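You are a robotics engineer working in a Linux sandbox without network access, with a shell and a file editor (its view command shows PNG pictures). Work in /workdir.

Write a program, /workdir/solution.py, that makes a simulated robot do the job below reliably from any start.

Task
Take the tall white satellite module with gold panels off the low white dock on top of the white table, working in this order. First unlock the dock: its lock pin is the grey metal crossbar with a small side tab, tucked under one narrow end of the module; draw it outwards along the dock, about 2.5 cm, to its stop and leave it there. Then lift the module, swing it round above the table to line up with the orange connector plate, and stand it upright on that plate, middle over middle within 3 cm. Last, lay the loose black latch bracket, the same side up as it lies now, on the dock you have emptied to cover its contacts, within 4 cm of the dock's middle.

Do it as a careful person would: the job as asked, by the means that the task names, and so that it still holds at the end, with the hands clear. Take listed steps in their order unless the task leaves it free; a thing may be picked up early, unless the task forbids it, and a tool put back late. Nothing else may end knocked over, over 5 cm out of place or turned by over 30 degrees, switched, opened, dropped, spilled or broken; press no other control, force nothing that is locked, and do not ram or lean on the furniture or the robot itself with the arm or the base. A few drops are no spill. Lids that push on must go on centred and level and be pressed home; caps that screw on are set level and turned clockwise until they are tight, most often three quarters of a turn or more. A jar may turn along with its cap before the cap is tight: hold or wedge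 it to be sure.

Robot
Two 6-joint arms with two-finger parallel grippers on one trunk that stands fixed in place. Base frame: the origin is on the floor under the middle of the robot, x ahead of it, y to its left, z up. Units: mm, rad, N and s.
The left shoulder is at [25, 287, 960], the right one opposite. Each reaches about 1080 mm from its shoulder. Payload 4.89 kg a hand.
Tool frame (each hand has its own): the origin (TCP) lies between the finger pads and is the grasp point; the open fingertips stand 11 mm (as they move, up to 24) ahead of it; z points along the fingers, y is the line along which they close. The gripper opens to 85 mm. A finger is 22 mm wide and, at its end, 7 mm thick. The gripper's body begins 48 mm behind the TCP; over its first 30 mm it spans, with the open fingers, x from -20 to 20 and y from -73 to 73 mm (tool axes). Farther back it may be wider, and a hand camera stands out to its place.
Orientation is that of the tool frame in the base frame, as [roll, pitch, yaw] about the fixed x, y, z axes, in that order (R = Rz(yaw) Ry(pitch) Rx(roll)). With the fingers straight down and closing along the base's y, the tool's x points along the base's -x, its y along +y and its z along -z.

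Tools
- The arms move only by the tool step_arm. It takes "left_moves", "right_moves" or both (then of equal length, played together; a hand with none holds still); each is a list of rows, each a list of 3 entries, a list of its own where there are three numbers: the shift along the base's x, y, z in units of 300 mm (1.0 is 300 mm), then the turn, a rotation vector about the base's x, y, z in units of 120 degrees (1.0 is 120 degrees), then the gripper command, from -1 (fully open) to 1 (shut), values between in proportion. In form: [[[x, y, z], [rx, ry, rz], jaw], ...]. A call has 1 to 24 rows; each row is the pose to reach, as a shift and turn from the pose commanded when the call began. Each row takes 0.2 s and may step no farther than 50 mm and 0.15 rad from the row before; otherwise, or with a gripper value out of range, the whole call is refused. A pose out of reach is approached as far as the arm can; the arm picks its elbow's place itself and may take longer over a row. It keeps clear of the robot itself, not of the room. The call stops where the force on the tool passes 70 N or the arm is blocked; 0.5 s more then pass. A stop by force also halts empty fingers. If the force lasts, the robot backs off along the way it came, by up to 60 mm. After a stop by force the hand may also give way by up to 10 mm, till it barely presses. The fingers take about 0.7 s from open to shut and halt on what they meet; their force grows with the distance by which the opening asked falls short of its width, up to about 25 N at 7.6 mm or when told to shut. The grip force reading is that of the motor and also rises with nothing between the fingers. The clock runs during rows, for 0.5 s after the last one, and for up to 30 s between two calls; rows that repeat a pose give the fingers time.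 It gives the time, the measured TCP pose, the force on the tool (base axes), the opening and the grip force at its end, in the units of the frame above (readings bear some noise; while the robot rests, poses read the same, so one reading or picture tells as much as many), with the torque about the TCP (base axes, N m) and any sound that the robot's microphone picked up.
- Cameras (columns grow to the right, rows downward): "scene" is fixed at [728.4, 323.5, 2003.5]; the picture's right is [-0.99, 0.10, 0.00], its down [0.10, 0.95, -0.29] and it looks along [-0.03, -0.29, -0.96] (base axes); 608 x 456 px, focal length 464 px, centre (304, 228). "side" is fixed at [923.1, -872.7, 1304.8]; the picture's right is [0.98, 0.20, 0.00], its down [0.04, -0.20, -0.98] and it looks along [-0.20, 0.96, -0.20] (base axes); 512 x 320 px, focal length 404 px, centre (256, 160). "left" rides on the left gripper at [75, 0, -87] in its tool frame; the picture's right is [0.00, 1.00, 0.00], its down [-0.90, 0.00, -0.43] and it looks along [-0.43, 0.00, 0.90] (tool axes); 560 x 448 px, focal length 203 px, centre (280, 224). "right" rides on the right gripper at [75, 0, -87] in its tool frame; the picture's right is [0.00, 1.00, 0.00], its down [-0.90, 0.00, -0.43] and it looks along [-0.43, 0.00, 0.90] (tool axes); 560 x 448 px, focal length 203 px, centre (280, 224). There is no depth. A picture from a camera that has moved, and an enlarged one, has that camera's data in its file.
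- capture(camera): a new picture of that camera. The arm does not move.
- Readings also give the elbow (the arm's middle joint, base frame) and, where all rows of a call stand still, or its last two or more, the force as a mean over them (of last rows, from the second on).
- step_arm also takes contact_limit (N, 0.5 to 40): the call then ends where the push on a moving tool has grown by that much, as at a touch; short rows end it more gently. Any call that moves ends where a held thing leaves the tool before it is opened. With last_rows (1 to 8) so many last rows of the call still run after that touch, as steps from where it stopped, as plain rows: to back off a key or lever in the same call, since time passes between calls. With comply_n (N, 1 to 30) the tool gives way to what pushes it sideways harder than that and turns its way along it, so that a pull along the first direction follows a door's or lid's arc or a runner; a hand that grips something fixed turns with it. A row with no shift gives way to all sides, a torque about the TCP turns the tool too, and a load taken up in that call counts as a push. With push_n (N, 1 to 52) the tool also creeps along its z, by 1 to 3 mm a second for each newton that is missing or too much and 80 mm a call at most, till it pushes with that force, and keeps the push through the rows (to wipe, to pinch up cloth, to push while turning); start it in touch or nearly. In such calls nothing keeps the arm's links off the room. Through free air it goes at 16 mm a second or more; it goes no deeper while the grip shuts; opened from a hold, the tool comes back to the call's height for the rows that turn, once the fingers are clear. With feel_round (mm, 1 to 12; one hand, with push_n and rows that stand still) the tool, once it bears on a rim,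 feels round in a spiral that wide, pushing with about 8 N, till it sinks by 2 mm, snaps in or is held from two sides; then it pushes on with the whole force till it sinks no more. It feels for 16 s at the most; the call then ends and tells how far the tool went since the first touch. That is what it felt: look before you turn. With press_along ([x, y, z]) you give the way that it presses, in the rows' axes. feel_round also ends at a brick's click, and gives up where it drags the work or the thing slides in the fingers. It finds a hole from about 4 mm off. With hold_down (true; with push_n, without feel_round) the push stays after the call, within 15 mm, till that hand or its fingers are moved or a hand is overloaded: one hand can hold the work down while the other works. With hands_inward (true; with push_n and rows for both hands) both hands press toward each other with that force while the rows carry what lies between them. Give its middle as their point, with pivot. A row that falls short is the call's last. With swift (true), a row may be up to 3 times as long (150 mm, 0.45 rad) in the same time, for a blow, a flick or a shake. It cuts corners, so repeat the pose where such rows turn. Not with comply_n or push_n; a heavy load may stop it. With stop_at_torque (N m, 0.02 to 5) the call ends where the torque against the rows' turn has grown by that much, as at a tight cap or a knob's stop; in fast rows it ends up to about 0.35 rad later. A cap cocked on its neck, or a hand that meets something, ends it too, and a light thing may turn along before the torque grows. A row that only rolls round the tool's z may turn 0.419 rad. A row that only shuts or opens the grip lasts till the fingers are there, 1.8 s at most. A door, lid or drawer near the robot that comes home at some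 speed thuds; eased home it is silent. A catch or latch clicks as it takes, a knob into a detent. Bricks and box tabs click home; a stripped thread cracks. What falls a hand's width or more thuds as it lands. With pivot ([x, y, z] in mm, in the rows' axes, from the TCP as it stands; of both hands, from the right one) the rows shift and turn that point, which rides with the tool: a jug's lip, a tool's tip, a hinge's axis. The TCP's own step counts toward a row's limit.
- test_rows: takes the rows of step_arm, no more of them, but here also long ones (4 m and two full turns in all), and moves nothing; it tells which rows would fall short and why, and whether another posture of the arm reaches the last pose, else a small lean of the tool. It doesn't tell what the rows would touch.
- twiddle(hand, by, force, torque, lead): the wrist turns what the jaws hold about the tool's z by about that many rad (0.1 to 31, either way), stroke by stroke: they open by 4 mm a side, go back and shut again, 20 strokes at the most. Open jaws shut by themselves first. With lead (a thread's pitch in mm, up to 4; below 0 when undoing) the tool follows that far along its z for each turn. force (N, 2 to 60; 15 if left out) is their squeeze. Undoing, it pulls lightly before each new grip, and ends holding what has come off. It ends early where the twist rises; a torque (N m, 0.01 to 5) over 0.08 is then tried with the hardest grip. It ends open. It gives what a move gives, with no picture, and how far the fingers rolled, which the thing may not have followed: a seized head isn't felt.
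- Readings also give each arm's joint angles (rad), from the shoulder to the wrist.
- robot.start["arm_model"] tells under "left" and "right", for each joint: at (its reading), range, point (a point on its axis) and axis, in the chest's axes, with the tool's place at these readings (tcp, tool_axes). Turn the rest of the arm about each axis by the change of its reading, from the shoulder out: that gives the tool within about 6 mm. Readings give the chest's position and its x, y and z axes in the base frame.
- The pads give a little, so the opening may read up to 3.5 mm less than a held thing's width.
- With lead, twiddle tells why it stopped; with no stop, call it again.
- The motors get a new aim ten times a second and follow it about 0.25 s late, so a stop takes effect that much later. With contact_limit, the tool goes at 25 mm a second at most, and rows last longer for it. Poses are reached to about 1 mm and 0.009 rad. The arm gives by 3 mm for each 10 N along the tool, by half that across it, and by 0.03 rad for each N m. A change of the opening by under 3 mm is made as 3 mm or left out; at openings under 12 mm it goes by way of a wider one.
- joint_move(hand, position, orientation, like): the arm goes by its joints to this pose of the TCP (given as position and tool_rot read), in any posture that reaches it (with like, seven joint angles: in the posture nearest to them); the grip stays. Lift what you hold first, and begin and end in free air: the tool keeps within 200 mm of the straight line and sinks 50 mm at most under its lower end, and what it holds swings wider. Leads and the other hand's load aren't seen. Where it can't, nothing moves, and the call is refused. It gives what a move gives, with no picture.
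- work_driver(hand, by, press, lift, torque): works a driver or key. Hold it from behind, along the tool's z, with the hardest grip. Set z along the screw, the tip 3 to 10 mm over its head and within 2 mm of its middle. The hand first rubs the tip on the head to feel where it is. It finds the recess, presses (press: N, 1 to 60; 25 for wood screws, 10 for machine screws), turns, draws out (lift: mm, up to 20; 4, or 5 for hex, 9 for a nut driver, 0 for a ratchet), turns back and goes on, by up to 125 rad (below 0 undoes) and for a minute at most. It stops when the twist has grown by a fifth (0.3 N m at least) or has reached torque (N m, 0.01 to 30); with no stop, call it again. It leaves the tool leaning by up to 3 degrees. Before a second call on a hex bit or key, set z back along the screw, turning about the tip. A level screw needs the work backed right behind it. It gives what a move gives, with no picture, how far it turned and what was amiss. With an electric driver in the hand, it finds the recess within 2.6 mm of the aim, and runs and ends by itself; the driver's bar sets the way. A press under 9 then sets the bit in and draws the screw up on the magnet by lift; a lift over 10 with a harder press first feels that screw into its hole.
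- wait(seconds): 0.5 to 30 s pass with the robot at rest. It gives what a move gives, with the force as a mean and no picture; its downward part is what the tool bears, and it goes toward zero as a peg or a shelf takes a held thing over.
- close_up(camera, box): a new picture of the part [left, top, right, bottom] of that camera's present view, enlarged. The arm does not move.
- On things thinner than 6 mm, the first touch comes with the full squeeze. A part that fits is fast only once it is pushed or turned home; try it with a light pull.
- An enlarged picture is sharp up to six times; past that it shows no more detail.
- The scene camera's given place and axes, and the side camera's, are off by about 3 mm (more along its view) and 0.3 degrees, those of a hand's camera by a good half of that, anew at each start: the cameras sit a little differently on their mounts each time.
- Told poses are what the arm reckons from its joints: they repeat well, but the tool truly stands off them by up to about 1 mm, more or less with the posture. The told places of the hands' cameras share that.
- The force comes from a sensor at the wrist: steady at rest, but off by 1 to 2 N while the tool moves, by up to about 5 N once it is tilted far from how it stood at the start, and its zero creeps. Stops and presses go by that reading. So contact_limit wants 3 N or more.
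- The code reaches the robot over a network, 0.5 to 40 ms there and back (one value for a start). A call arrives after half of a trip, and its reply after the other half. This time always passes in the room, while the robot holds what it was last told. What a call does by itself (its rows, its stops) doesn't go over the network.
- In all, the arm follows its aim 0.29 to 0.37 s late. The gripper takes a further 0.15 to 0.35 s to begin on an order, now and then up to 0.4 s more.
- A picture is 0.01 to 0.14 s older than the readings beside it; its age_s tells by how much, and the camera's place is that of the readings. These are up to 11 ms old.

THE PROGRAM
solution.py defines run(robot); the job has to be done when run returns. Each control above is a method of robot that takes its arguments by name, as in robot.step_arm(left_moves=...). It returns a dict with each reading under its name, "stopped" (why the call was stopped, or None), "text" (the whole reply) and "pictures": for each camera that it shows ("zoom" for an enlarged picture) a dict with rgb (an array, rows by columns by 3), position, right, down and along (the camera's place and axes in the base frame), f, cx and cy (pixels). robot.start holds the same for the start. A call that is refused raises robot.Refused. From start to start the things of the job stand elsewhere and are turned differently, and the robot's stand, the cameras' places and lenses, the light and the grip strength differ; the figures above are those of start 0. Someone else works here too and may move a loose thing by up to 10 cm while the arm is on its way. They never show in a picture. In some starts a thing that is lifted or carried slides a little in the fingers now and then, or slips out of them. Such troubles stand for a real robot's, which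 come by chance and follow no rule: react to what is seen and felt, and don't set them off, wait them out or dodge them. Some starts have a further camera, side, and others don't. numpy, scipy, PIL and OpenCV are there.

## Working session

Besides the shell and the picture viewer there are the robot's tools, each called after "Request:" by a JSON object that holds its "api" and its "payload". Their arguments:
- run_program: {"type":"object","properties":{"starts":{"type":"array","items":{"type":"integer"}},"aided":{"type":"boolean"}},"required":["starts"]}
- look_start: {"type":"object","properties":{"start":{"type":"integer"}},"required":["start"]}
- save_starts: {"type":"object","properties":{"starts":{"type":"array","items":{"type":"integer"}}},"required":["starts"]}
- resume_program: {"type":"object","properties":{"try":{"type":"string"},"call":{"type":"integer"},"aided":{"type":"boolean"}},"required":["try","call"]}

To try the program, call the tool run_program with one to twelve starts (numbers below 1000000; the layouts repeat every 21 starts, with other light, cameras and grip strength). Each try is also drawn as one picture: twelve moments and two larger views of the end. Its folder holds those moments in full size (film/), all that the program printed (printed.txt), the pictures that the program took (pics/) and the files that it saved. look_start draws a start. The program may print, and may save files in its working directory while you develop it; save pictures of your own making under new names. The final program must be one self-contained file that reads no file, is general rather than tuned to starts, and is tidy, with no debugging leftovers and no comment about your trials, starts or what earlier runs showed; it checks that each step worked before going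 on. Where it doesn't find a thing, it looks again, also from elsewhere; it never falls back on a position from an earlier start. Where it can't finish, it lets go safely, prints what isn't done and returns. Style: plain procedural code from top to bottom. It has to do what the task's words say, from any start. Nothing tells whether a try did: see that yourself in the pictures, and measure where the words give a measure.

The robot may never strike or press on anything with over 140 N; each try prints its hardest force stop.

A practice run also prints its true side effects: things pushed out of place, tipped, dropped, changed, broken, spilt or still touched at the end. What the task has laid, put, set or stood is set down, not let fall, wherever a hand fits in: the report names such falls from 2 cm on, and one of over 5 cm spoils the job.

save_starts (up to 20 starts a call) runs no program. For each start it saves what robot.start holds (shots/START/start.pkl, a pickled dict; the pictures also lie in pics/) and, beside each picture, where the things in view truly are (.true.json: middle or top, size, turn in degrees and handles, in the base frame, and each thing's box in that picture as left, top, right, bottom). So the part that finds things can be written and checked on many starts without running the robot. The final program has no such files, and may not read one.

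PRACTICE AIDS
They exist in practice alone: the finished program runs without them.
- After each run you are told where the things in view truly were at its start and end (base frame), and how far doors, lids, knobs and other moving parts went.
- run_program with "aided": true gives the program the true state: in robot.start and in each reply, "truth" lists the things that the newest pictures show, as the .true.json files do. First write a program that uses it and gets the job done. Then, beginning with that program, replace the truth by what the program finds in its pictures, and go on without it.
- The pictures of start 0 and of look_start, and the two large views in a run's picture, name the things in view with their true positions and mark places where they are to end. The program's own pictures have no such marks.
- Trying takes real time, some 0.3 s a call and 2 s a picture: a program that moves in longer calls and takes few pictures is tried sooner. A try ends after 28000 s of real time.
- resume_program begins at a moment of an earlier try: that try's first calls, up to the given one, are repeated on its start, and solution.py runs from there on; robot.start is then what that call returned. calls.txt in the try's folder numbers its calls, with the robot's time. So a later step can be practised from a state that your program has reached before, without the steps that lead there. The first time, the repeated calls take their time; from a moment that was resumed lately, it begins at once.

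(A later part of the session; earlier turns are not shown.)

```bash
cd /workdir; cat src/b_vision.py src/c_find.py
```

```text
# ---------------------------------------------------------------- what the things look like

GOLD, ORANGE, DARK, PALE = range(4)


def colour_maps(picture):
    """How gold, orange, dark and pale (not gold) each pixel is; edges are steps of 0.1 to 0.4."""
    if 'maps' not in picture:
        red, green, blue = np.moveaxis(cv2.GaussianBlur(picture['rgb'].astype(np.float32), (0, 0), 0.8), -1, 0)
        orange = (red - green) / (red + green + 20)
        gold = (green - blue) / (green + blue + 20) - 1.5 * np.maximum(orange - 0.1, 0)
        picture['maps'] = np.array([gold, orange, -0.25 * np.log(np.maximum(red, np.maximum(green, blue)) + 10), -gold])
    return picture['maps']


def mirrored(points):
    return [(side * x, y) for x, y in points for side in (1, -1)]


def slab(points, *heights):
    return np.array([(x, y, z) for x, y in points for z in heights], float)


def barrel(begin, end, y, z, radius):
    around = np.linspace(0, 2 * np.pi, 20, endpoint=False)
    return np.array([(x, y + radius * np.cos(a), z + radius * np.sin(a)) for x in (begin, end) for a in around])


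def module_shape():
    """Convex parts as (colour, corners, the way it faces). Parts of no colour only hide others."""
    middle = shift(0, 0, 125.2)
    panel = slab(mirrored([(83.7, 35.4), (83.7, -35.4), (60.2, -45.3), (65.4, 45.1)]), 105.7)
    hinges = [barrel(-54, 54, -45.5, 115, 10), barrel(54, 78, 45.5, 115, 10), barrel(-78, -54, 45.5, 115, 10)]
    parts = [(PALE, np.array([(0, -11, 231), (-9.5, -36, 231), (9.5, -36, 231), (0, -36, 246)]), Z)]
    for face in (np.eye(4), turn(Y, -90), turn(Z, 180) @ turn(Y, -90)):
        parts += [(GOLD, apply(middle @ face, panel), face[:3, 2])]
        parts += [(None, apply(middle @ face, hinge), face[:3, 2]) for hinge in hinges]
    for (x, z), side in product([(80, 88), (86, -79.7), (-80, -87.3), (-86, 80.2)], (1, -1)):
        square = [(x + a, 50.2 * side, z + b) for a, b in product((-5.8, 5.8), repeat=2)]
        parts += [(DARK, apply(middle, square), side * Y)]
    return parts


def plate_shape():
    bend = [(96.3 + 7 * np.cos(a), side * (46.6 + 7 * np.sin(a))) for a in np.radians([0, 30, 60, 90]) for side in (1, -1)]
    hinges = [barrel(*row, 34.5, 10.1) for row in [(-51.7, 51.7, 56), (52, 101.4, -56), (-101.4, -52, -56)]]
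    return [(ORANGE, part, None) for part in [slab(mirrored(bend), 2.1, 25.9), *hinges]]


def bracket_shape():
    half = slab([(0, 32.9), (65.7, 37.1), (73.6, 15), (73.6, -15), (65.7, -35.8), (0, -33.6)], 0.5, 7.4)
    hinges = [barrel(44.3, 65.7, 46, 10.9, 8.9), barrel(25.4, 46.6, -46, 10.9, 8.9)]
    return [(DARK, part * [side, 1, 1], None) for part in [half, *hinges] for side in (1, -1)]


SHAPES = {'module': module_shape(), 'plate': plate_shape(), 'bracket': bracket_shape()}


# ---------------------------------------------------------------- finding things

def outline(picture, name, pose):
    """Points on the thing's visible edges (own frame), their outward normals in the picture, their colours."""
    height, width = picture['rgb'].shape[:2]
    eye = spot(inverse(pose) @ picture['pose'])
    covered = np.zeros((height, width), np.uint8)
    if 'in_front' in picture:
        cv2.fillConvexPoly(covered, cv2.convexHull(project(picture, picture['in_front']).astype(np.int32)), 1)
    rows = []
    for colour, points, facing in SHAPES[name]:
        if facing is not None and unit(eye - points.mean(0)) @ facing < 0.2:
            continue
        pixels = project(picture, apply(pose, points))
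        ring = cv2.convexHull(pixels.astype(np.float32), returnPoints=False)[:, 0]
        if facing is None or colour is None:
            cv2.fillConvexPoly(covered, np.round(np.clip(pixels[ring], -1e4, 1e4) * 8).astype(np.int32), 1, shift=3)
        for a, b in zip(ring, np.roll(ring, -1)):
            along = pixels[b] - pixels[a]
            count = int(np.linalg.norm(points[b] - points[a]) / 4 + 0.3)
            if colour is not None and count and np.linalg.norm(along) > 4:
                normal = unit(np.array([along[1], -along[0]]))
                rows += [(*(points[a] + k * (points[b] - points[a])), *normal, colour) for k in (np.arange(count) + 0.5) / count]
    rows = np.array(rows).reshape(-1, 6)
    outside = np.round(project(picture, apply(pose, rows[:, :3])) + 3 * rows[:, 3:5]).astype(int)
    shown = np.all((outside > 3) & (outside < [width - 4, height - 4]), 1)
    shown[shown] = covered[outside[shown, 1], outside[shown, 0]] == 0
    return rows[shown, :3], rows[shown, 3:5], rows[shown, 5]


def contrast(picture, pixels, normals, colours, reach):
    """By how much each edge's colour is stronger just inside than just outside."""
    def sample(at):
        where = [np.broadcast_to(colours, at.shape[:-1]), at[..., 1], at[..., 0]]
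        return ndimage.map_coordinates(colour_maps(picture), where, order=1, mode='nearest')
    return sample(pixels - reach * normals) - sample(pixels + reach * normals)


def scale(picture, pose):
    """Pixels to the millimetre at this place."""
    return picture['f'] / max(spot(inverse(picture['pose']) @ pose)[2], 50)


def best_of(picture, name, poses, span):
    """Of these poses, each moved across the view by up to span, the one whose edges fit best."""
    steps = np.array(list(product(np.arange(-span, span + 1, 3.0), repeat=2)))
    best = (-np.inf, poses[0])
    for pose in poses:
        points, normals, colours = outline(picture, name, pose)
        if len(points) > 10:
            moves = steps @ picture['pose'][:3, :2].T
            pixels = project(picture, apply(pose, points) + moves[:, None])
            scores = np.minimum(contrast(picture, pixels, normals, colours, max(2.5 * scale(picture, pose), 1.5)), 0.15).mean(1)
            best = max(best, (scores.max(), shift(*moves[scores.argmax()]) @ pose), key=lambda entry: entry[0])
    return best[1]


def edges(picture, name, pose, span):
    """The outline's points, normals, the pixels where an edge lies within span (mm), and whether it does."""
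    points, normals, colours = outline(picture, name, pose)
    pixels = project(picture, apply(pose, points))
    offsets = np.linspace(-1, 1, 41) * max(span * scale(picture, pose), 2.5)
    steps = contrast(picture, pixels + offsets[:, None, None] * normals, normals, colours, 1.5)
    peak = steps.argmax(0)
    found = (steps.max(0) > 0.035) & (peak > 0) & (peak < 40)
    return points, normals, pixels + offsets[peak, None] * normals, found


def fit(picture, name, pose, upright=True):
    """Refines a pose on the picture's edges. Gives it with the share of the outline that was found there."""
    slack = np.array([50, 50, 3, 0.005, 0.005, 0.3] if upright else [50, 50, 50, 0.3, 0.3, 0.3])
    centre = spot(pose, 0, 0, SIZE[name][2] / 2)
    change = np.zeros(6)

    def moved(by):
        spun = np.eye(4)
        spun[:3, :3] = Rotation.from_rotvec(by[3:]).as_matrix()
        return shift(*(centre + by[:3])) @ spun @ shift(*-centre) @ pose

    for span in (8, 5, 4, 3, 2, 2):
        points, normals, seen, found = edges(picture, name, moved(change), span)
        if found.sum() < 12:
            return pose, 0.0

        def misses(by):
            return dot(project(picture, apply(moved(by), points)) - seen, normals)

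        for _ in range(3):
            miss = misses(change)
            slope = np.array([misses(change + 1e-3 * step) - miss for step in np.eye(6)]).T / 1e-3
            weight = found / (1 + (miss / max(0.25 * span * scale(picture, pose), 0.7)) ** 2) ** 2
            change -= np.linalg.solve(slope.T * weight @ slope + np.diag(slack ** -2), slope.T * weight @ miss + change / slack ** 2)
    return moved(change), float(np.mean(found & (np.abs(misses(change)) < max(0.8 * scale(picture, pose), 1.0))))


def search(picture, name, groups, span, upright=True):
    """The best fit that is reached from any of these groups of poses, and its share of the outline."""
    best = (groups[0][0], 0.0)
    for poses in groups:
        first = fit(picture, name, best_of(picture, name, poses, span), upright)
        best = max(best, first, fit(picture, name, first[0], upright), key=lambda entry: entry[1])
        if best[1] > 0.9:
            break
    return best


GRID = 4.0
GRID_POINTS = np.stack(np.meshgrid(np.arange(250, 1350, GRID), np.arange(-950, 1000, GRID)), -1)


def from_above(picture, image, height):
    """The image laid out on the level plane at this height."""
    pixels = project(picture, np.dstack([GRID_POINTS, np.full(GRID_POINTS.shape[:2], height)])).astype(np.float32)
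    return cv2.remap(image, pixels[..., 0], pixels[..., 1], cv2.INTER_LINEAR)


def table_colour(picture):
    pixels = picture['rgb'].reshape(-1, 3)[::7].astype(np.float32)
    light = pixels.min(1)
    return np.median(pixels[light >= np.percentile(light, 60)], axis=0)


def candidates(picture, name, foot):
    """The likeliest places of the thing, standing at this height, in a whole picture."""
    seen = SHAPES[name][1:2] if name == 'module' else SHAPES[name]
    colour, parts = seen[0][0], [points for _, points, _ in seen]
    white = colour_maps({'rgb': np.tile(table_colour(picture), (3, 3, 1))})[colour, 1, 1]
    low, high = {GOLD: (0.07, 0.16), ORANGE: (0.10, 0.20), DARK: (0.22, 0.34)}[colour]
    strength = np.clip((colour_maps(picture)[colour] - white - low) / (high - low), 0, 1)
    strength = from_above(picture, strength, foot + parts[0][:, 2].max())
    yaws = np.arange(0, 360, 7.5)
    scores = []
    for yaw in yaws:
        inside = np.zeros((75, 75), np.uint8)
        for points in parts:
            ring = cv2.convexHull(np.round((apply(turn(Z, yaw), points)[:, :2] / GRID + 37) * 8).astype(np.int32))
            cv2.fillConvexPoly(inside, ring, 1, shift=3)
        around = cv2.dilate(inside, np.ones((9, 9), np.uint8)) - inside
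        scores.append(cv2.filter2D(strength, -1, inside / inside.sum() - around / around.sum(), borderType=cv2.BORDER_CONSTANT))
    top, yaw = np.max(scores, 0), yaws[np.argmax(scores, 0)]
    peaks = np.argwhere((top == ndimage.maximum_filter(top, 25)) & (top > 0.3))
    peaks = sorted(map(tuple, peaks), key=lambda peak: -top[peak])[:3]
    return [level(*GRID_POINTS[peak], foot, yaw[peak]) for peak in peaks]


# The heights at which each thing may stand: first where it starts, then where else it may come to rest.
DOCKED = TABLE + 55
STANDS = {'module': (DOCKED, TABLE, TABLE + 27, TABLE + 44), 'plate': (TABLE,), 'bracket': (TABLE, TABLE + 73)}


def nearest_stand(name, z):
    return min(STANDS[name], key=lambda height: abs(height - z))


def standing(name, pose):
    """The pose made exactly level at one of the thing's heights, if it is nearly so."""
    height = nearest_stand(name, pose[2, 3])
    if tilt_of(pose) > 1.5 or abs(height - pose[2, 3]) > 8:
        return pose
    return level(*spot(pose, 0, 0, 15)[:2], height, yaw_of(pose))


def twisted(pose, twists):
    return [pose @ turn(Z, twist) for twist in twists]


def level_fit(picture, name, guess):
    """The best fit of the thing standing level near a guess, either way round."""
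    fits = [search(picture, name, [twisted(guess, half_turn + np.array([-4, 0, 4]))], 15) for half_turn in (0, 180)]
    return max(fits, key=lambda entry: entry[1])


def askew_fit(picture, name, guess):
    """The best fit of the thing near a guess if it has been dropped and one of its sides is propped up."""
    eye, half = picture['pose'][:3, 3], SIZE[name][2] / 2
    ray = spot(guess, 0, 0, half) - eye
    foot = nearest_stand(name, corners(guess, SIZE[name])[:, 2].min())
    groups = []
    for half_turn, way in product((0, 180), range(0, 360, 90)):
        groups.append([])
        for tilt, aside, twist in product((8, 16, 24, 32, 40), (-30, 0, 30), (-8, 0, 8)):
            pose = turn(Z, yaw_of(guess) + half_turn + twist) @ turn(turn(Z, way + aside)[:3, 0], tilt) @ shift(0, 0, -half)
            height = foot - corners(pose, SIZE[name], -3)[:, 2].min()
            groups[-1].append(shift(*eye + ray * (height - eye[2]) / ray[2]) @ pose)
    return search(picture, name, groups, 15, upright=False)


def whole_views(job):
    """Whole pictures of the table: the scene camera's, then the hands' from several places."""
    for hand in HANDS:
        park(job, hand)
    yield snap(job, 'scene')
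    for y in (-200, 200, -550, 550):
        hand = 'left' if y > 0 else 'right'
        if viewpoint(job, hand, np.array([780.0, y, TABLE]), np.array([-0.5, 0, 1]), 620):
            yield snap(job, hand)
            park(job, hand)


def sightings(job, name):
    """Poses in which the thing is seen on the table, view by view, the likeliest first. Each likely
    place is enlarged, and the thing is tried there at each of its heights, level and then askew."""
    feet = STANDS[name] if 'dock' in job.things else STANDS[name][:1]
    for picture in whole_views(job):
        eye, looks = picture['pose'][:3, 3], []
        for guess in candidates(picture, name, np.mean(feet)):
            close = snap(job, picture['camera'], corners(guess, SIZE[name], 35))
            ray = spot(guess, 0, 0, SIZE[name][2]) - eye
            looks += [(close, shift(*ray * (foot - guess[2, 3]) / ray[2]) @ guess) for foot in feet]
        fits = [level_fit(close, name, guess) for close, guess in looks]
        fits = [(level(*pose[:2, 3], guess[2, 3], yaw_of(pose)), share) for (pose, share), (_, guess) in zip(fits, looks)]
        if name != 'plate' and all(share < 0.75 for _, share in fits):
            fits += [(pose, share - 0.05) for pose, share in (askew_fit(close, name, guess) for close, guess in looks)]
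        for pose, share in sorted(fits, key=lambda entry: -entry[1])[:2]:
            log(job, 'sighting', name, picture['camera'], pose, share)
            if share > 0.6:
                yield pose
    raise Trouble(f'the {name} was not found')


def locate(job, name):
    job.things[name] = next(sightings(job, name))


def clutter(job):
    """Where the scene camera sees something other than bare table, on the grid."""
    picture = snap(job, 'scene')
    colours = (cv2.GaussianBlur(picture['rgb'].astype(np.float32), (0, 0), 1) + 5) / (table_colour(picture) + 5)
    bare = (colours.max(-1) > 0.5) & (colours.max(-1) < 1.35 * colours.min(-1))
    job.clutter = ndimage.binary_opening(from_above(picture, bare.astype(np.float32), TABLE + 15) < 0.5, iterations=2)


def cluttered(job, points):
    cells = np.round((points[..., :2] - GRID_POINTS[0, 0]) / GRID).astype(int)
    rows, columns = job.clutter.shape
    return job.clutter[np.clip(cells[..., 1], 0, rows - 1), np.clip(cells[..., 0], 0, columns - 1)]
```

```bash
cd /workdir; cat src/d_plan.py
```

```text
# ---------------------------------------------------------------- planning a transfer

BAR = np.array([0, -45.5, 240.0])       # the middle of the module's top hinge bar
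EDGE = np.array([0, 54, 0])                 # the edge of its foot that is farthest from under the bar
BAR_WIDTH, WAIST_WIDTH, BARREL_LENGTH = 19.0, 68.5, 21.3
STAND_OFF = 65.0
FOOTPRINT = {'module': (-145, 145, -95, 80), 'bracket': (-95, 95, -75, 75)}     # as carried, with a margin
BERTH = {'module': (-116, 116, -85, 72), 'bracket': (-88, 88, -70, 70)}         # as set down and lifted
FEET = {'module': [(66, -70), (90, 60)], 'bracket': [(74, -55), (74, 55)]}
LOWEST_WAY = {'module': TABLE + 45, 'bracket': TABLE}
HOVER = 38.0                            # how high over its place the module's carry begins and ends
TABLE_TOP = np.array([[-650, 360], [-320, 100]])    # the part near the robot, in the frame of the dock fixed on it
STOP_COST = 45.0

# Places as (pose, cost). The module's seats on the plate: in the first, the hinge barrels of the two
# mesh. In the others, half a turn round, the module stands on the plate's round barrels. Its foot is just too
# narrow to span their crests, so it is set a little askew, with a corner over each.
SEATS = [(shift(1.0, 11.0, 27), 0), (level(0, 0, 44.5, 175), 40), (level(0, 0, 44.5, 185), 40)]

# The bracket's beds on the dock. Lying along the dock it covers the contacts and is borne by them and
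# by the dock's barrels. The beds off the middle are for an arm that cannot reach farther.
BEDS = [(level(0, y, 73, half_turn + twist), 2 * abs(y) + (180 - half_turn) / 30 + twist ** 2 / 20)
        for y in (0, -15) for half_turn in (0, 180) for twist in range(-30, 31, 10)]


def about(point, axis, degrees):
    return shift(*point) @ turn(axis, degrees) @ shift(*-np.array(point, float))


def leaning(point, swing, nod=0.0):
    return about(point, Y, nod) @ about(point, X, -swing)


def camera_sides(lean):
    """A leaning hand must have its camera on top."""
    return (1, -1) if abs(lean) <= 20 else (np.sign(lean),)


def module_grips(squeeze):
    """Ways to take the bar: slanted, so that the outer finger hooks under it, and leaning along it.
    The bar lies off the module's middle, so the hand first tips the module about its far edge, the more the
    weaker its squeeze, till the weight no longer twists it in the fingers. Short of reach, the foot slides."""
    grips = []
    for slant, lean, sliding, less in product(range(20, 41, 5), range(-60, 61, 10), (0, 2, 4, 5.5, 9), (0, 3) if squeeze < 26 else (0,)):
        a, b = np.radians([slant, lean])
        inward = Y * np.sin(a) - Z * np.cos(a)
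        z = inward * np.cos(b) + X * np.sin(b)
        tip = BAR + inward * (18 - 0.35 * abs(slant - 31) - 11 * abs(np.sin(b))) + X * lean ** 3 / 30000
        tilt = np.clip(12 - 0.6 * (squeeze - 21), 2, 12) + 0.3 * max(slant - 30, 0) - less
        slide, heights = sliding * min(tilt, 12), (1, 1, 2) if sliding < 6 else (2, 22, 36)
        cost = (slant - 27) ** 4 / 600 + lean ** 2 / 100 + max(abs(lean) - 40, 0) + slide / 2 + heights[-1] * tilt / 15 + 40 * less
        for side in camera_sides(lean):
            pose = pointing(tip - 24 * z, z, side * X)
            back, carried, lift = pose @ shift(0, 0, -STAND_OFF), leaning(EDGE, tilt) @ pose, shift(0, -slide, HOVER)
            tipping = [shift(0, -slide * k, height) @ leaning(EDGE, tilt * k) @ pose for k, height in zip((0.4, 0.6, 1), heights)]
            grips.append(SimpleNamespace(
                pose=pose, carried=carried, lift=lift, cost=cost, inward=inward, width=BAR_WIDTH * (np.cos(a) + np.sin(a)),
                label=(slant, lean, int(slide), less),
                hover=HOVER, headroom=20,
                take=[back, pose, *tipping, lift @ carried], put=[back, pose, carried, shift(0, 0, HOVER) @ carried]))
    return grips


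def bracket_grips():
    """Ways to take the bracket: across its waist, leaning along its length, or else by the ends of one
    of its barrels, from which it sags."""
    waist = [(np.eye(4), WAIST_WIDTH, 17, lean, 0) for lean in np.arange(-55, 56, 2.5)]
    barrels = [(level(x, y, 0, 90), BARREL_LENGTH, 23.5, lean, 22) for x, y in mirrored([(55, 49), (36, -49)]) for lean in range(-30, 31, 10)]
    grips = []
    for frame, width, ahead, lean, sag in waist + barrels:
        b = np.radians(lean)
        z = X * np.sin(b) - Z * np.cos(b)
        tip = np.array([0.2 * lean, 0, 2 + 11 * abs(np.sin(b))])
        for side in camera_sides(lean):
            pose = frame @ pointing(tip - ahead * z, z, side * X)
            grips.append(SimpleNamespace(
                pose=pose, carried=pose, lift=shift(0, 0, 30), cost=1.4 * sag + lean ** 2 / 80, width=width, hover=14 + sag, headroom=10 + sag,
                label=(float(lean), int(frame[0, 3])),
                take=[shift(0, 0, 85) @ pose, shift(0, 0, 40) @ pose, pose], put=[shift(0, 0, 45) @ pose, pose]))
    return grips


def arm_room(job, hand, poses, touching, skip=()):
    """The working arm's clearance at these tool poses, with the other arm parked."""
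    return room(job, hand, joints(hand, poses), touching, skip, [joints(OTHER[hand], parked(OTHER[hand]))])


def touched(job, name, stand):
    """What the fingers come near when they take or put the thing there."""
    on_dock = box_distance(stand[None, :3, 3], job.things['dock'], SIZE['dock'])[0] < 15
    return [name, 'dock'] if on_dock else [name]


def tightness(job, name, hand, grips, stand, stage):
    """For each grip, a cost for how tight it is to take or put the thing there; inf if the arm cannot."""
    scene = SimpleNamespace(things=dict(job.things, **{name: stand}))
    poses = stand @ np.array([getattr(grip, stage) for grip in grips])
    clear = np.full(len(grips), -1.0)
    within = reaches(hand, poses).all(1)
    clear[within] = arm_room(scene, hand, poses[within], touched(job, name, stand), ['bracket']).min(1)
    return np.where(clear > 0, 3 * np.maximum(10 - clear, 0), np.inf)


def lifted(grip, stand):
    """Where a thing is taken when it is lifted from its stand, even if it lay askew."""
    return level(*stand[:3, 3] + 2.5 * tilt_of(stand) * Z, yaw_of(stand)) @ grip.lift


def patch(x0, x1, y0, y1):
    return slab(product(np.linspace(x0, x1, 13), np.linspace(y0, y1, 11)), 0)


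def on_table(job, points):
    points = apply(inverse(job.things['dock']), points)[..., :2]
    return np.all((points > TABLE_TOP[:, 0]) & (points < TABLE_TOP[:, 1]), -1)


def tops(job, name, points):
    """The height of what lies at these points of the table, apart from the named thing."""
    heights = TABLE + 45.0 * cluttered(job, points)
    for other, pose in job.things.items():
        if other != name:
            over = box_distance(points * [1, 1, 0] + pose[2, 3] * Z, pose, SIZE[other]) < 1
            heights = np.maximum(heights, over * (pose[2, 3] + SIZE[other][2]))
    return heights


def courses(hand, start, end):
    """Ways over the table from one pose to another, as level poses at no height: straight or bent,
    turning either way round, on the way or on the spot at both ends."""
    part = np.linspace(0, 1, 49)
    trip, spin = gap(start, end)[0], wrap(yaw_of(end) - yaw_of(start))
    homeward = unit((ARM_BASE * MIRROR[hand] - start[:3, 3] - trip / 2) * [1, 1, 0])
    heading = np.degrees(np.arctan2(trip[1], trip[0])) - yaw_of(start)
    for swing in (spin, spin - 360 * np.sign(spin)):
        lengthwise = swing / 2 + wrap(2 * heading - swing) / 2
        styles = [(part, np.interp(part, turning, (0, swing))) for turning in ((0, 1), (0, 0.5), (0.25, 0.75), (0.5, 1))]
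        styles += [(np.clip(2 * part - 0.5, 0, 1), np.interp(part, (0, 0.25, 0.75, 1), (0, midway, midway, swing)))
                   for midway in (0, lengthwise, swing)]
        for (progress, turned), bend in product(styles, (0, 40, 80, 140, 200, -40, -80, -140)):
            places = start[:3, 3] + np.outer(progress, trip) + np.outer(bend * np.sin(np.pi * progress), homeward)
            steps = np.maximum(np.linalg.norm(np.diff(places, axis=0), axis=1), 320 * np.radians(np.abs(np.diff(turned))))
            yield np.array([level(*place[:2], 0, yaw_of(start) + yaw) for place, yaw in zip(places, turned)]), steps


def hazard(job, name, poses):
    """How bad a fall would be at each of these places. Worst is beside the table, or with one long side
    over something high, for then the thing would topple."""
    ground = tops(job, name, apply(poses, patch(-85, 85, -55, 55))).reshape(-1, 13, 11).max(1)
    lopsided = np.abs(ground[:, :5].max(1) - ground[:, 6:].max(1)) > 25
    return 0.3 + 0.3 * (ground.max(1) > TABLE) + 3 * lopsided + 3 * ~on_table(job, apply(poses, patch(-45, 45, -35, 35))).all(1)


def carry_way(job, name, hand, grip, start, end):
    """Tool poses that take the lifted thing from above start to above end, low but over all that is in
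    the way, and where a fall would do the least harm. None if there is no such way."""
    start, end = lifted(grip, start), end @ shift(0, 0, grip.hover)
    ways = []
    for poses, steps in courses(hand, start, end):
        heights = np.maximum(tops(job, name, apply(poses[1:-1], patch(*FOOTPRINT[name]))).max(1), LOWEST_WAY[name])
        needs = np.concatenate([[start[2, 3]], heights + grip.headroom, [end[2, 3]]])
        along = np.concatenate([[0], np.cumsum(steps)])
        poses[:, 2, 3] = (needs - 0.4 * np.abs(along - along[:, None])).max(1)
        poses[[0, -1]] = start, end
        way = poses @ grip.carried
        if heights.max() < TABLE + 100 and np.abs(np.diff(joints(hand, way), axis=0)).max() < 0.5:
            ways.append((steps @ hazard(job, name, poses[1:]), way))
    for _, way in cheapest(ways, len(ways)):
        if arm_room(job, hand, way, [name, 'dock'], [name]).min() > 0:
            return way
    return None


def workable(job, name, hand, grip, start, end):
    cost = tightness(job, name, hand, [grip], start, 'take') + tightness(job, name, hand, [grip], end, 'put')
    return np.isfinite(cost[0]) and carry_way(job, name, hand, grip, start, end) is not None


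def resting_places(job, name):
    """Bare spots on the table top, near the thing, at which it could be set down and taken up again."""
    places = job.things['dock'] @ [shift(x, y) for x, y in product(*(range(*span, 10) for span in TABLE_TOP))]
    near = np.linalg.norm(spot(places) - job.things[name][:3, 3], axis=1) < 450
    stands = (places[near, None] @ np.array(twisted(np.eye(4), range(0, 360, 10)))).reshape(-1, 4, 4)
    stands = stands[on_table(job, apply(stands, slab(mirrored(FEET[name]), 0))).all(1)]
    for other, pose in job.things.items():
        margin = 30 if other == 'dock' else 3
        if other != name:
            stands = stands[box_distance(stands[:, :3, 3], pose, SIZE[other]) > 70]
            stands = stands[box_distance(apply(stands, patch(*BERTH[name])), pose, SIZE[other]).min(1) > margin]
    stands = stands[~cluttered(job, apply(stands, patch(-85, 85, -60, 60))).any(1)]
    return np.random.default_rng(0).permutation(stands)[:1200]


def best_grips(grips, costs, hand, stands, stage):
    """For each stand, the cheapest of the grips that is within reach there, and its cost."""
    best, price = np.zeros(len(stands), int), np.full(len(stands), np.inf)
    for k in np.argsort(costs)[:np.isfinite(costs).sum()]:
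        wanting = np.flatnonzero(np.isinf(price))
        served = wanting[reaches(hand, stands[wanting, None] @ np.array(getattr(grips[k], stage))).all(1)]
        best[served], price[served] = k, costs[k]
    return best, price


def cheapest(options, count):
    return sorted((option for option in options if np.isfinite(option[0])), key=lambda option: option[0])[:count]


def plan(job, name, goals, held=None):
    """The hand, the grip and the stand for the next carry: to one of the goals (pose, cost) or to a stop
    on the table, from which another grip reaches one. The last value is the goal's number, or None.
    Failing that, it goes to a stop at which it is easier to take. A held (hand, grip) thing keeps its grip."""
    start, grips = job.things[name], job.grips[name]
    own = np.array([grip.cost for grip in grips])
    takes, puts, options, makeshifts = {}, {}, [], []
    for hand in HANDS:
        allowed = [held is None or hand == held[0] and grip is held[1] for grip in grips]
        takes[hand] = np.where(allowed, own + tightness(job, name, hand, grips, start, 'take'), np.inf)
        puts[hand] = np.array([own + cost + tightness(job, name, hand, grips, end, 'put') for end, cost in goals])
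        direct = takes[hand] + puts[hand] - own
        for goal, k in np.argwhere(np.isfinite(direct)):
            options.append((direct[goal, k], goal, [(hand, grips[k], start, goals[goal][0])]))
    stops = resting_places(job, name)
    away = np.linalg.norm(stops[:, :3, 3] - start[:3, 3], axis=1)
    onward = {hand: best_grips(grips, puts[hand].min(0), hand, stops, 'take') for hand in HANDS}
    again = np.min([best_grips(grips, own, hand, stops, 'take')[1] for hand in HANDS], 0)
    for hand in HANDS:
        first, there = best_grips(grips, takes[hand], hand, stops, 'put')
        for k in np.flatnonzero(np.isfinite(there)):
            leg = (hand, grips[first[k]], start, stops[k])
            if held or again[k] < takes[hand].min() - 10:
                makeshifts.append((there[k] + min(again[k], 500) + away[k] / 20, None, [leg]))
            for second, (later, on) in onward.items():
                end = goals[puts[second][:, later[k]].argmin()][0]
                detour = away[k] + np.linalg.norm(stops[k, :3, 3] - end[:3, 3])
                options.append((STOP_COST + there[k] + on[k] + detour / 100, None, [leg, (second, grips[later[k]], stops[k], end)]))
    for cost, goal, legs in cheapest(options, 400) + cheapest(makeshifts, 100):
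        if all(workable(job, name, *leg) for leg in legs):
            job.note = (cost, [(leg[0][0], leg[1].label) for leg in legs])
            hand, grip, _, end = legs[0]
            return hand, grip, end, goal
    raise Trouble(f'no arm can move the {name} where it has to go')
```

```bash
cd /workdir; cat src/e_task.py src/z_log.py
```

```text
# ---------------------------------------------------------------- close looks

def nearest_hands(pose):
    return HANDS if pose[1, 3] > 0 else HANDS[::-1]


def wall_view(hand, module):
    """The direction from which a hand best sees the markers in one of the module's walls."""
    across = module[:3, 1] * np.sign(module[:3, 1] @ (ARM_BASE * MIRROR[hand] - module[:3, 3]))
    return across + 0.4 * Z


def inspect(job, name):
    """Measures a thing at rest with a hand's camera. False if it is not where it was thought to be."""
    pose = job.things[name]
    for hand in nearest_hands(pose):
        park(job, OTHER[hand])
        view = (wall_view(hand, pose), 400) if name == 'module' else (np.array([-0.4, 0, 1]), 320, ['module'])
        if viewpoint(job, hand, spot(pose, 0, 0, SIZE[name][2] / 2), *view):
            picture = snap(job, hand, corners(pose, SIZE[name], 25))
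            groups = [[guess] for guess in twisted(pose, (0, -3, 3))]
            for span in (21, 54):
                seen, share = search(picture, name, groups, span, upright=name != 'module' and tilt_of(pose) < 1.5)
                log(job, 'inspect', name, hand, seen, share)
                if share > 0.6:
                    break
            if share < 0.6 and name != 'plate':
                askew, better = askew_fit(picture, name, pose)
                log(job, 'inspect askew', name, hand, askew, better)
                if better > 0.65:
                    seen, share = askew, better
            if share > 0.5:
                job.things[name] = standing(name, seen)
            return share > 0.5
    raise Trouble(f'no camera could be brought to the {name}')


def measure(job, name, plausible=lambda pose: True):
    """Brings a thing's pose up to date, searching for it if it has moved."""
    poses = sightings(job, name)
    while not (inspect(job, name) and plausible(job.things[name])):
        job.things[name] = next(poses)
    return job.things[name]


# ---------------------------------------------------------------- step 1: the lock pin

TAB = np.array([84.0, -69.5, 73.0])     # the lock pin's tab in the dock's frame, while locked
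PIN_TRAVEL = 26.0


def pin_grip(job):
    """A hand, and its pose for pinching the tab from the side, camera underneath."""
    dock = job.things['dock']
    for slope, hand in product((45, 40, 50, 35, 55), nearest_hands(dock)):
        z = Y * np.sin(np.radians(slope)) - Z * np.cos(np.radians(slope))
        pose = pointing(TAB - 17 * z, z, -Y)
        stations = dock @ np.array([pose @ shift(0, 0, -STAND_OFF), pose, shift(PIN_TRAVEL + 9) @ pose])
        if arm_room(job, hand, stations, ['dock', 'module']).min() > 4:
            return hand, pose
    raise Trouble('no arm reaches the lock pin')


def unlock(job):
    hand, pose = pin_grip(job)
    dock = job.things['dock']
    park(job, OTHER[hand])
    drawn = 0.0
    for short in (0, 3, -2, 5):
        grip = dock @ shift(drawn) @ pose @ shift(0, 0, -short)
        job.jaw[hand] = 40
        travel(job, hand, grip @ shift(0, 0, -STAND_OFF))
        follow(job, hand, [grip @ shift(0, 0, -20)], 20)
        follow(job, hand, [grip], 4, contact_limit=6)
        set_jaw(job, hand, 0)
        squeeze = job.reading[hand + '_finger_force']
        log(job, 'tab', hand)
        at_stop = False
        if 4.5 < opening(job, hand) < 12:
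            follow(job, hand, [shift(*(PIN_TRAVEL - 6 - drawn) * dock[:3, 0]) @ tool(job, hand)], 4, contact_limit=20)
            log(job, 'pull1', hand)
            at_stop = not follow(job, hand, [shift(*14 * dock[:3, 0]) @ tool(job, hand)], 1, contact_limit=5)
            drawn = spot(inverse(dock) @ tool(job, hand))[0] - TAB[0]
            at_stop = at_stop and drawn > PIN_TRAVEL - 5 and 4.5 < opening(job, hand) < 12
            log(job, 'pull2', hand, drawn)
        if at_stop:     # the tab may spring back as the pinch ends, so one finger pushes it home
            set_jaw(job, hand, 18)
            follow(job, hand, [shift(*10 * dock[:3, 0]) @ tool(job, hand)], 1, contact_limit=3)
            log(job, 'pull2 nudge', hand, spot(inverse(dock) @ tool(job, hand))[0] - TAB[0] - drawn)
        set_jaw(job, hand, 36)
        follow(job, hand, [tool(job, hand) @ shift(0, 0, -STAND_OFF)], 20)
        if at_stop:
            job.grips = {'module': module_grips(squeeze), 'bracket': bracket_grips()}
            return
    raise Trouble('the lock pin is not drawn to its stop')


# ---------------------------------------------------------------- carrying

def open_for(job, hand, name, grip):
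    """Readies the hand for a grip: its fingers open as it travels."""
    job.load, job.width = name, grip.width
    job.jaw[hand] = min(grip.width + 22, 85)


def holds(job, hand):
    return abs(opening(job, hand) - job.width) < 9


def carry(job, hand, way, pace, **options):
    """Moves the held thing. False if it has left the fingers."""
    if not follow(job, hand, way, pace, **options) and holds(job, hand):
        raise Trouble(f'the arm was stopped while carrying the {job.load}')
    return holds(job, hand)


def transfer(job, hand, way):
    """Carries the held thing along its way, and on higher up if it touches something. False if it has left the fingers."""
    if follow(job, hand, way, 10, contact_limit=15) or not holds(job, hand):
        return holds(job, hand)
    log(job, 'blocked', hand)
    here = tool(job, hand)
    rest = way[np.linalg.norm(spot(way) - spot(here), axis=1).argmin():]
    return carry(job, hand, shift(0, 0, 25) @ np.array([here, *rest]), 10, contact_limit=15)


def release(job, hand):
    """Lets go and backs away."""
    set_jaw(job, hand, min(job.width + 22, 85))
    job.holder = None
    here = tool(job, hand)
    follow(job, hand, [here @ shift(0, 0, -STAND_OFF) if job.load == 'module' else shift(0, 0, 45) @ here], 15)


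# ---------------------------------------------------------------- step 2: the module

def lean_of(pose):
    """By how much the module's top leans towards its +y (its swing) and towards its +x (its nod)."""
    return np.degrees([np.arctan2(-pose[2, 1], pose[2, 2]), -np.arcsin(pose[2, 0])])


def grip_bar(job, hand, grip):
    """Shuts the fingers on the module's bar, as deep as they go. False if they do not sit well."""
    stand = job.things['module']
    pose, inward = stand @ grip.pose, stand[:3, :3] @ grip.inward
    open_for(job, hand, 'module', grip)
    travel(job, hand, stand @ grip.take[0])
    follow(job, hand, [pose @ shift(0, 0, -22)], 20)
    if not follow(job, hand, [shift(*-7 * inward) @ pose], 4, contact_limit=5):
        log(job, 'early touch', hand)
        return False
    set_jaw(job, hand, grip.width + 2.5)
    log(job, 'narrow', hand)
    follow(job, hand, [shift(*7 * inward) @ pose], 1, contact_limit=6)
    log(job, 'deep', hand, round(inward @ gap(pose, tool(job, hand))[0], 1))
    for _ in range(4):
        set_jaw(job, hand, 0)
        log(job, 'bar shut', hand, round(opening(job, hand) - grip.width, 1))
        if opening(job, hand) < grip.width + 0.2:
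            return holds(job, hand)
        job.jaw[hand] = grip.width + 4
        here = tool(job, hand)
        send(job, hand, [here] * 4 + [shift(*-inward * (1 + 1.3 * (opening(job, hand) - grip.width))) @ here])
    return False


def take_module(job, hand, grip):
    """Takes the module by its bar, tips it and lifts it. False if it is not held."""
    if not grip_bar(job, hand, grip):
        return False
    job.holder, job.in_hand = hand, inverse(grip.pose)
    stand = job.things['module']
    swing, nod = lean_of(stand)
    righted = level(*spot(stand, *EDGE) + 1.3 * abs(nod) * Z, yaw_of(stand)) @ shift(*-EDGE)
    way = [righted @ pose for pose in grip.take[2:-1] if lean_of(pose @ job.in_hand)[0] > swing]
    return carry(job, hand, [*way, lifted(grip, stand) @ grip.carried], 5, contact_limit=30)


def watch(job, hand, grip, with_plate):
    """The other hand's look at the held module, and at the plate under it: their poses as that camera
    sees them (None for a thing that is not there)."""
    held, plate = tool(job, hand) @ job.in_hand, job.things['plate']
    picture = snap(job, OTHER[hand], np.vstack([corners(held, SIZE['module'], 30)] + [corners(plate, SIZE['plate'], 15)] * with_plate))
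    nods = [held @ about(BAR, grip.pose[:3, 1], nod) for nod in (0, -3, 3, -6, 6, -9, 9, -13, 13)]
    groups = [[nod @ leaning(BAR, swing) for swing in range(-10, 23, 2)] for nod in nods]
    module, share = search(picture, 'module', groups, 12, upright=False)
    rel = inverse(tool(job, hand) @ inverse(grip.pose)) @ module
    log(job, 'watch', 'module', hand, module, share, 'slid', np.round(spot(rel, *BAR) - BAR, 1), round(lean_of(rel)[0], 1))
    if share < 0.5:
        return None, None
    job.in_hand = inverse(tool(job, hand)) @ module
    if not with_plate:
        return module, None
    picture['in_front'] = corners(module, (215, 112, 250))
    for span, twists in ((21, (-3, 0, 3)), (66, range(-15, 16, 5))):
        seen, share = search(picture, 'plate', [twisted(plate, twists)], span)
        log(job, 'watch', 'plate', hand, seen, share)
        if share > 0.65:
            break
    if share < 0.45:
        return module, None
    job.things['plate'] = level(*seen[:2, 3], TABLE, yaw_of(seen))
    return module, seen


def look_at_seat(job, hand, grip, end, goal):
    """The held module's pose in the frame of its seat on the plate, or else of its end pose on the table."""
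    module, plate = watch(job, hand, grip, goal is not None)
    if module is None or goal is not None and plate is None:
        return None
    return inverse(end if goal is None else level(*plate[:3, 3], yaw_of(plate)) @ SEATS[goal][0]) @ module


def line_up(job, hand, grip, end, goal, edge, over, play):
    """Brings the held module's lowest edge over its place, shifted by over, to within play.
    Gives the module's pose in that place's frame, or None."""
    for looks in range(8):
        off = look_at_seat(job, hand, grip, end, goal)
        if off is None:
            break
        miss = np.add(edge, over) + 75 * abs(off[2, 0]) * Z - spot(off, *edge)
        log(job, 'miss', hand, np.round(miss, 1), round(-yaw_of(off), 1))
        limit = play * (1 + looks / 7)
        twist = -yaw_of(off) if abs(yaw_of(off)) > 0.6 * limit else 0
        if not twist and np.all(np.abs(miss) < limit * np.array([1.5, 1, 3])):
            return off
        aim = tool(job, hand) @ job.in_hand @ inverse(off) @ shift(*miss) @ about(spot(off, *edge), Z, twist) @ off
        poses = [aim @ about(BAR, X, more) @ inverse(job.in_hand) for more in range(0, 13, 4)]
        poses = [pose for pose in poses if arm_room(job, hand, pose, ['module'], ['module']) > 0]
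        if not poses or not carry(job, hand, poses[:1], 10):
            break
    return None


def roll_upright(job, hand, edge):
    """Rolls the module upright about the edge it has landed on, and lets it bear on its foot.
    Gives the way the hand rolled."""
    here = tool(job, hand)
    module = here @ job.in_hand
    swing, nod = lean_of(module)
    pivot = np.add(edge, [75 * np.sign(nod), 0, 0])
    leans = np.linspace((swing, nod), 0, 9)
    rolls = [module @ inverse(leaning(pivot, swing, nod)) @ leaning(pivot, *lean) @ inverse(module) for lean in leans]
    way, bar = np.array(rolls) @ here, spot(module, *BAR)
    if arm_room(job, hand, np.array([*way, way[-1] @ shift(0, 0, -STAND_OFF)]), ['module'], ['module']).min() < 0:
        way = [shift(*spot(roll, *bar) - bar) @ here for roll in rolls]
        log(job, 'plain roll')
    follow(job, hand, way, 6)
    log(job, 'rolled', hand)
    follow(job, hand, [shift(0, 0, -7) @ tool(job, hand)], 1, contact_limit=5)
    return list(way)


def stand_module(job, hand, grip, end, goal):
    """Stands the hovering module at its end pose, on a seat of the plate or on the table, under the other
    hand's eye. It hangs aslant, so it is landed on its lowest edge and rolled upright. False if that fails."""
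    edge, aside, height, play = {None: (EDGE, 0, 14, 4), 0: ((0, 42, 0), 0, 27, 1.5)}.get(goal, (EDGE, 1, 12, 1.5))
    job.things['module'] = tool(job, hand) @ job.in_hand
    ahead = joints(hand, end @ np.array(grip.put))
    if not viewpoint(job, OTHER[hand], spot(end, 0, 0, 120), wall_view(OTHER[hand], end), 430, others=ahead):
        log(job, 'no viewpoint')
        return False
    for along in (0, 2.5, -2.5, 5, -5):
        off = line_up(job, hand, grip, end, goal, edge, (along, aside, height), play)
        if off is None:
            return False
        way = [tool(job, hand)]
        seat = way[0] @ job.in_hand @ inverse(off)
        drop = spot(off, *edge)[2] - 75 * abs(off[2, 0])
        if follow(job, hand, [shift(0, 0, 5 - drop) @ way[0]], 2, contact_limit=4):
            follow(job, hand, [shift(0, 0, -8 - drop) @ way[0]], 0.7, contact_limit=3)
        log(job, 'touch', hand, round(tool(job, hand)[2, 3] - way[0][2, 3] + drop, 1))
        if way[0][2, 3] - tool(job, hand)[2, 3] > drop - 7 and watch(job, hand, grip, False)[0] is not None:
            way += roll_upright(job, hand, edge)
            module = watch(job, hand, grip, False)[0]
            off = None if module is None else inverse(seat) @ module
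            log(job, 'stood', hand, off)
            if off is not None and tilt_of(off) < 4 and abs(off[2, 3]) < 7 and abs(off[1, 3]) < (8 if goal else 20):
                job.things['module'] = end
                return True
        if not holds(job, hand) or not carry(job, hand, way[::-1], 6):
            return False
    return False


def module_is_seated(job):
    pose = inverse(job.things['plate']) @ job.things['module']
    log(job, 'module on plate', pose)
    return np.hypot(*pose[:2, 3]) < 24 and 18 < pose[2, 3] < 52 and tilt_of(pose) < 4 and abs(wrap(2 * yaw_of(pose))) < 20


def move_module(job):
    prices = [cost for _, cost in SEATS]

    def seats():
        return [(job.things['plate'] @ pose, price) for (pose, _), price in zip(SEATS, prices)]

    for _ in range(8):
        start = measure(job, 'module')
        if module_is_seated(job):
            return
        plate_in_view = box_distance(start[None, :3, 3], job.things['plate'], SIZE['plate']) > 40
        if plate_in_view:
            locate(job, 'plate')
        hand, grip, end, goal = plan(job, 'module', seats())
        log(job, 'plan', job.note, goal, end)
        park(job, OTHER[hand])
        held = take_module(job, hand, grip)
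        for attempt in range(4):
            way = held and carry_way(job, 'module', hand, grip, start, end)
            held = held and transfer(job, hand, way)
            before = job.things['plate']
            if not held or stand_module(job, hand, grip, end, goal) or not holds(job, hand):
                break
            log(job, 'back', hand)
            park(job, OTHER[hand])
            held = transfer(job, hand, way[::-1])
            job.things['module'] = start
            if held:
                if plate_in_view:
                    locate(job, 'plate')
                if goal is not None and np.linalg.norm(gap(before, job.things['plate'])[0]) < 15:
                    prices[goal] += 100
                _, _, end, goal = plan(job, 'module', seats(), (hand, grip))
                log(job, 'plan', job.note, goal, end)
                park(job, OTHER[hand])
        else:
            raise Trouble('the module cannot be stood on the plate')
        log(job, 'release', hand)
        release(job, hand)
        if job.things['module'] is not end:
            grip.cost += 10
            locate(job, 'module')
    raise Trouble('the module is not standing on the plate')


# ---------------------------------------------------------------- step 3: the bracket

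def take_bracket(job, hand, grip):
    """Takes the bracket across its waist after a last look at it, and lifts it. False if it is not held."""
    stand = job.things['bracket']
    open_for(job, hand, 'bracket', grip)
    travel(job, hand, stand @ grip.take[0])
    picture = snap(job, hand, corners(stand, SIZE['bracket'], 25))
    seen, share = search(picture, 'bracket', [[stand]], 15)
    log(job, 'last look', hand, inverse(stand) @ seen, share)
    if share < 0.5:
        return False
    stand = shift(*gap(stand, seen)[0][:2]) @ stand
    deeper = 5 if tilt_of(stand) > 3 else 0
    pose = stand @ shift(0, 0, -deeper) @ grip.pose
    follow(job, hand, [stand @ shift(0, 0, 30) @ grip.pose], 20)
    follow(job, hand, [pose], 4, contact_limit=5)
    if np.linalg.norm(gap(tool(job, hand), pose)[0]) > 6 + deeper:
        log(job, 'early touch', hand, np.round(gap(tool(job, hand), pose)[0], 1))
        return False
    set_jaw(job, hand, 0)
    log(job, 'waist shut', hand)
    if not holds(job, hand):
        return False
    job.holder = hand
    up = lifted(grip, stand)
    return carry(job, hand, [shift(*gap(stand, up)[0]) @ pose, up @ grip.pose], 8)


def bracket_is_laid(job):
    pose = inverse(job.things['dock']) @ job.things['bracket']
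    log(job, 'bracket on dock', pose)
    return np.hypot(*pose[:2, 3]) < 27 and pose[2, 3] > 55 and tilt_of(pose) < 6 and abs(pose[0, 0]) > 0.75


def move_bracket(job):
    for _ in range(8):
        start = measure(job, 'bracket')
        if bracket_is_laid(job):
            return
        hand, grip, end, goal = plan(job, 'bracket', [(job.things['dock'] @ pose, cost) for pose, cost in BEDS])
        log(job, 'plan', job.note, goal, end)
        park(job, OTHER[hand])
        if take_bracket(job, hand, grip) and transfer(job, hand, carry_way(job, 'bracket', hand, grip, start, end)):
            follow(job, hand, [shift(0, 0, -5) @ end @ grip.pose], 2, contact_limit=4)
            log(job, 'laid', hand, np.round(gap(end @ grip.pose, tool(job, hand))[0], 1))
            job.things['bracket'] = end
        release(job, hand)
        if job.things['bracket'] is not end:
            grip.cost += 10
            locate(job, 'bracket')
    raise Trouble('the bracket is not lying on the dock')


# ---------------------------------------------------------------- the job

def survey(job):
    """Finds the things. The dock is hidden under the module, which stands squarely on it."""
    for name in ('module', 'plate', 'bracket'):
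        locate(job, name)
    clutter(job)
    module = measure(job, 'module', lambda pose: tilt_of(pose) < 4 and abs(pose[2, 3] - DOCKED) < 10)
    job.things['dock'] = level(*module[:2, 3], TABLE, yaw_of(module))


def put_down(job):
    """Sets down whatever is held, right where it is."""
    hand = job.holder
    if hand and holds(job, hand):
        follow(job, hand, [shift(0, 0, -160) @ tool(job, hand)], 4, contact_limit=4)
        if job.load == 'module':
            roll_upright(job, hand, EDGE)
    if hand:
        release(job, hand)


def run(robot):
    job = begin(robot)
    steps = [(survey, 'find the things'), (unlock, 'unlock the dock'), (move_module, 'stand the module on the plate'),
             (move_bracket, 'lay the bracket on the dock'), (move_module, 'check that the module still stands on the plate')]
    try:
        while steps:
            steps[0][0](job)
            steps.pop(0)
    except (Trouble, robot.Refused) as trouble:
        print(f'Stopped: {trouble}. Not done:', '; '.join(text for _, text in steps))
        log(job, 'STOPPED', trouble)
    try:
        put_down(job)
        for hand in HANDS:
            park(job, hand)
    except (Trouble, robot.Refused) as trouble:
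        print(f'The arms are not parked: {trouble}')


NAMES={'module':'satellite module','dock':'corner dock','plate':'spare connector plate','bracket':'small latch bracket'}
def truths(o):
    T={t['name']:t for t in o.get('truth',[])}
    return {k:(T[n]['centre'],T[n]['yaw'],T[n]['tilt'],T[n]['foot_top_z'][0]) for k,n in NAMES.items() if n in T}
LOG=open('log.txt','w')
def fmt(a):
    if isinstance(a,np.ndarray) and a.shape==(4,4):
        return f"[{a[0,3]:.1f} {a[1,3]:.1f} {a[2,3]:.1f} yaw {yaw_of(a):.1f} sw {lean_of(a)[0]:.1f} nod {lean_of(a)[1]:.1f}]"
    if isinstance(a,float): return f'{a:.2f}'
    return str(a)
def log(job,*a):
    o=job.reading; s=f"{o['clock']:.0f}s "+' '.join(map(fmt,a))
    if len(a)>1 and isinstance(a[1],str) and a[1] in HANDS:
        h=a[1]; s+=f" | F{np.round(force(job,h)).astype(int).tolist()} op {opening(job,h)} N {o[h+'_finger_force']} {str(o.get('stopped') or '')[:40]}"
    LOG.write(s+'\n'); LOG.flush()
_send=send
def send(job,hand,poses,**o):
    ok=_send(job,hand,poses,**o)
    odd=[l for l in job.reading['text'].split('\n') if not l.startswith(('clock','left','right','chest'))]
    e=np.linalg.norm(gap(tool(job,hand),poses[-1])[0])
    if (odd and not o.get('contact_limit')) or (ok and e>6): log(job,'   !!',hand,round(e,1),' '.join(odd)[:200],angles(job,hand).round(2))
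    if ok and e>6:
        mv,sp=gap(tool(job,hand),poses[-1])
        try: log(job,'   why',job.robot.test_rows(**{hand+'_moves':[[(mv/300).tolist(),(sp/np.radians(120)).tolist(),0]]})['text'][:300].replace('\n',' '))
        except Exception as x: log(job,'   why',x)
    if not ok and o.get('contact_limit',0)>=30: log(job,'   !!',hand,' '.join(odd)[:60])
    return ok
```

```bash
cd /workdir; sh lg.sh 077 425 | tail -20; ls runs | tail -5; cat lg.sh sm.sh ed.py
```

```text
102s rolled L | F[-1, 0, -9] op 24.3 N 35.1 
103s watch M L [481.6 590.2 944.0 yaw -52.4 sw 0.3 nod -0.1] 1.00 slid [-0.5  3.1 -3.4] 0.90
103s stood L [-0.1 -1.6 0.6 yaw -0.4 sw 0.3 nod -0.1] | F[-1, -1, -10] op 24.3 N 35.2 r5 force 
103s release L | F[-1, -1, -10] op 24.3 N 35.2 r5 force 
116s inspect M L [481.9 587.8 946.8 yaw -52.5 sw 0.2 nod -0.0] 0.85
120s inspect B L [716.8 266.6 919.6 yaw 66.8 sw -0.2 nod -0.1] 0.83
120s B on dock [115.0 -171.0 0.0 yaw 128.6]
120s plan (0, [('l', (0.0, 0))]) 10 [813.0 448.9 993.0 yaw 118.3]
133s last look L [0.8 0.8 0.5 yaw 0.1 sw -0.0 nod -0.1] 0.83 | F[0, 0, 0] op 85.1 N 0.0 
139s waist shut L | F[0, 0, 0] op 68.5 N 34.7 
157s laid L [ 0.5 -0.2  1.3] | F[-1, 0, 1] op 68.5 N 34.4 r10 force
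163s inspect B L [813.0 448.7 994.1 yaw 118.3] 0.72
163s B on dock [0.1 -0.1 73.0 yaw -179.9]
167s    !! L 17.80  [-0.76 -0.87  1.9   1.84  1.47 -0.1 ] | F[-5, -2, 4] op 85.1 N 0.0 
167s    why L hand would fall short: row 1 (row 1: the arm would meet the robot's body; short by 17.0 mm and 0.035 rad; no clear posture reaches the last pose from h
168s    !! L 16.00  [-0.78 -0.88  1.9   1.83  1.47 -0.11] | F[-5, -2, 3] op 85.1 N 0.1 
168s    why L hand would fall short: row 1 (row 1: the arm would meet the robot's body; short by 15.0 mm and 0.035 rad; no clear posture reaches the last pose from h
169s    !! L 15.90  [-0.79 -0.88  1.9   1.83  1.46 -0.11] | F[-4, -2, 3] op 85.1 N 0.0 
169s    why L hand would fall short: row 1 (row 1: the arm would meet the robot's body; short by 15.0 mm and 0.035 rad; no clear posture reaches the last pose from h
169s STOPPED the L arm found no free way
077_start427
077_start428
077_start429
077_start430
077_start431
# usage: lg.sh run start [from] [to]
grep -v -e 'tab ' -e pull1 -e pull2 -e 'on plate' runs/$1_start$2/log.txt | sed 's/stopped in row \([0-9]*\) ([a-z]* hand): the/r\1/; s/np.float64(\([0-9]*\)[.0-9]*)/\1/; s/ sw -\?0.0 nod -\?0.0//; s/module/M/; s/bracket/B/; s/ right / R /; s/ left / L /' | cut -c1-165 | sed -n "${3:-1},${4:-200}p"
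# usage: sm.sh run  -> short summary per start
for d in runs/$1_start*; do s=${d##*start}; echo "== $s L$((s%21)) N$(grep -m1 'tab ' $d/log.txt | sed 's/.* N //') nudge $(grep -m1 nudge $d/log.txt | awk '{print $5}')"; sh lg.sh $1 $s | grep -e plan -e '!!' -e slid -e early -e back -e STOP -e 'no view' -e plain -e why -e askew | sed 's/watch M \([LR]\) \[[^]]*\]/w\1/; s/\[[0-9. -]*yaw[^]]*\]//; s/| F.*//' | cut -c1-110 | awk '/slid/{if(n++>0)next} /plan/{n=0} {printf "%s; ", $0} END{print ""}'; done
def sub(path,old,new):
    s=open(path).read()
    assert old in s,(path,old)
    open(path,'w').write(s.replace(old,new))
def cut(path,a,b,new):
    s=open(path).read(); i=s.index(a); j=s.index(b,i) if b else len(s)
    open(path,'w').write(s[:i]+new+s[j:])
A,B,C,D,E=['src/'+n+'.py' for n in ('a_motion','b_vision','c_find','d_plan','e_task')]
```

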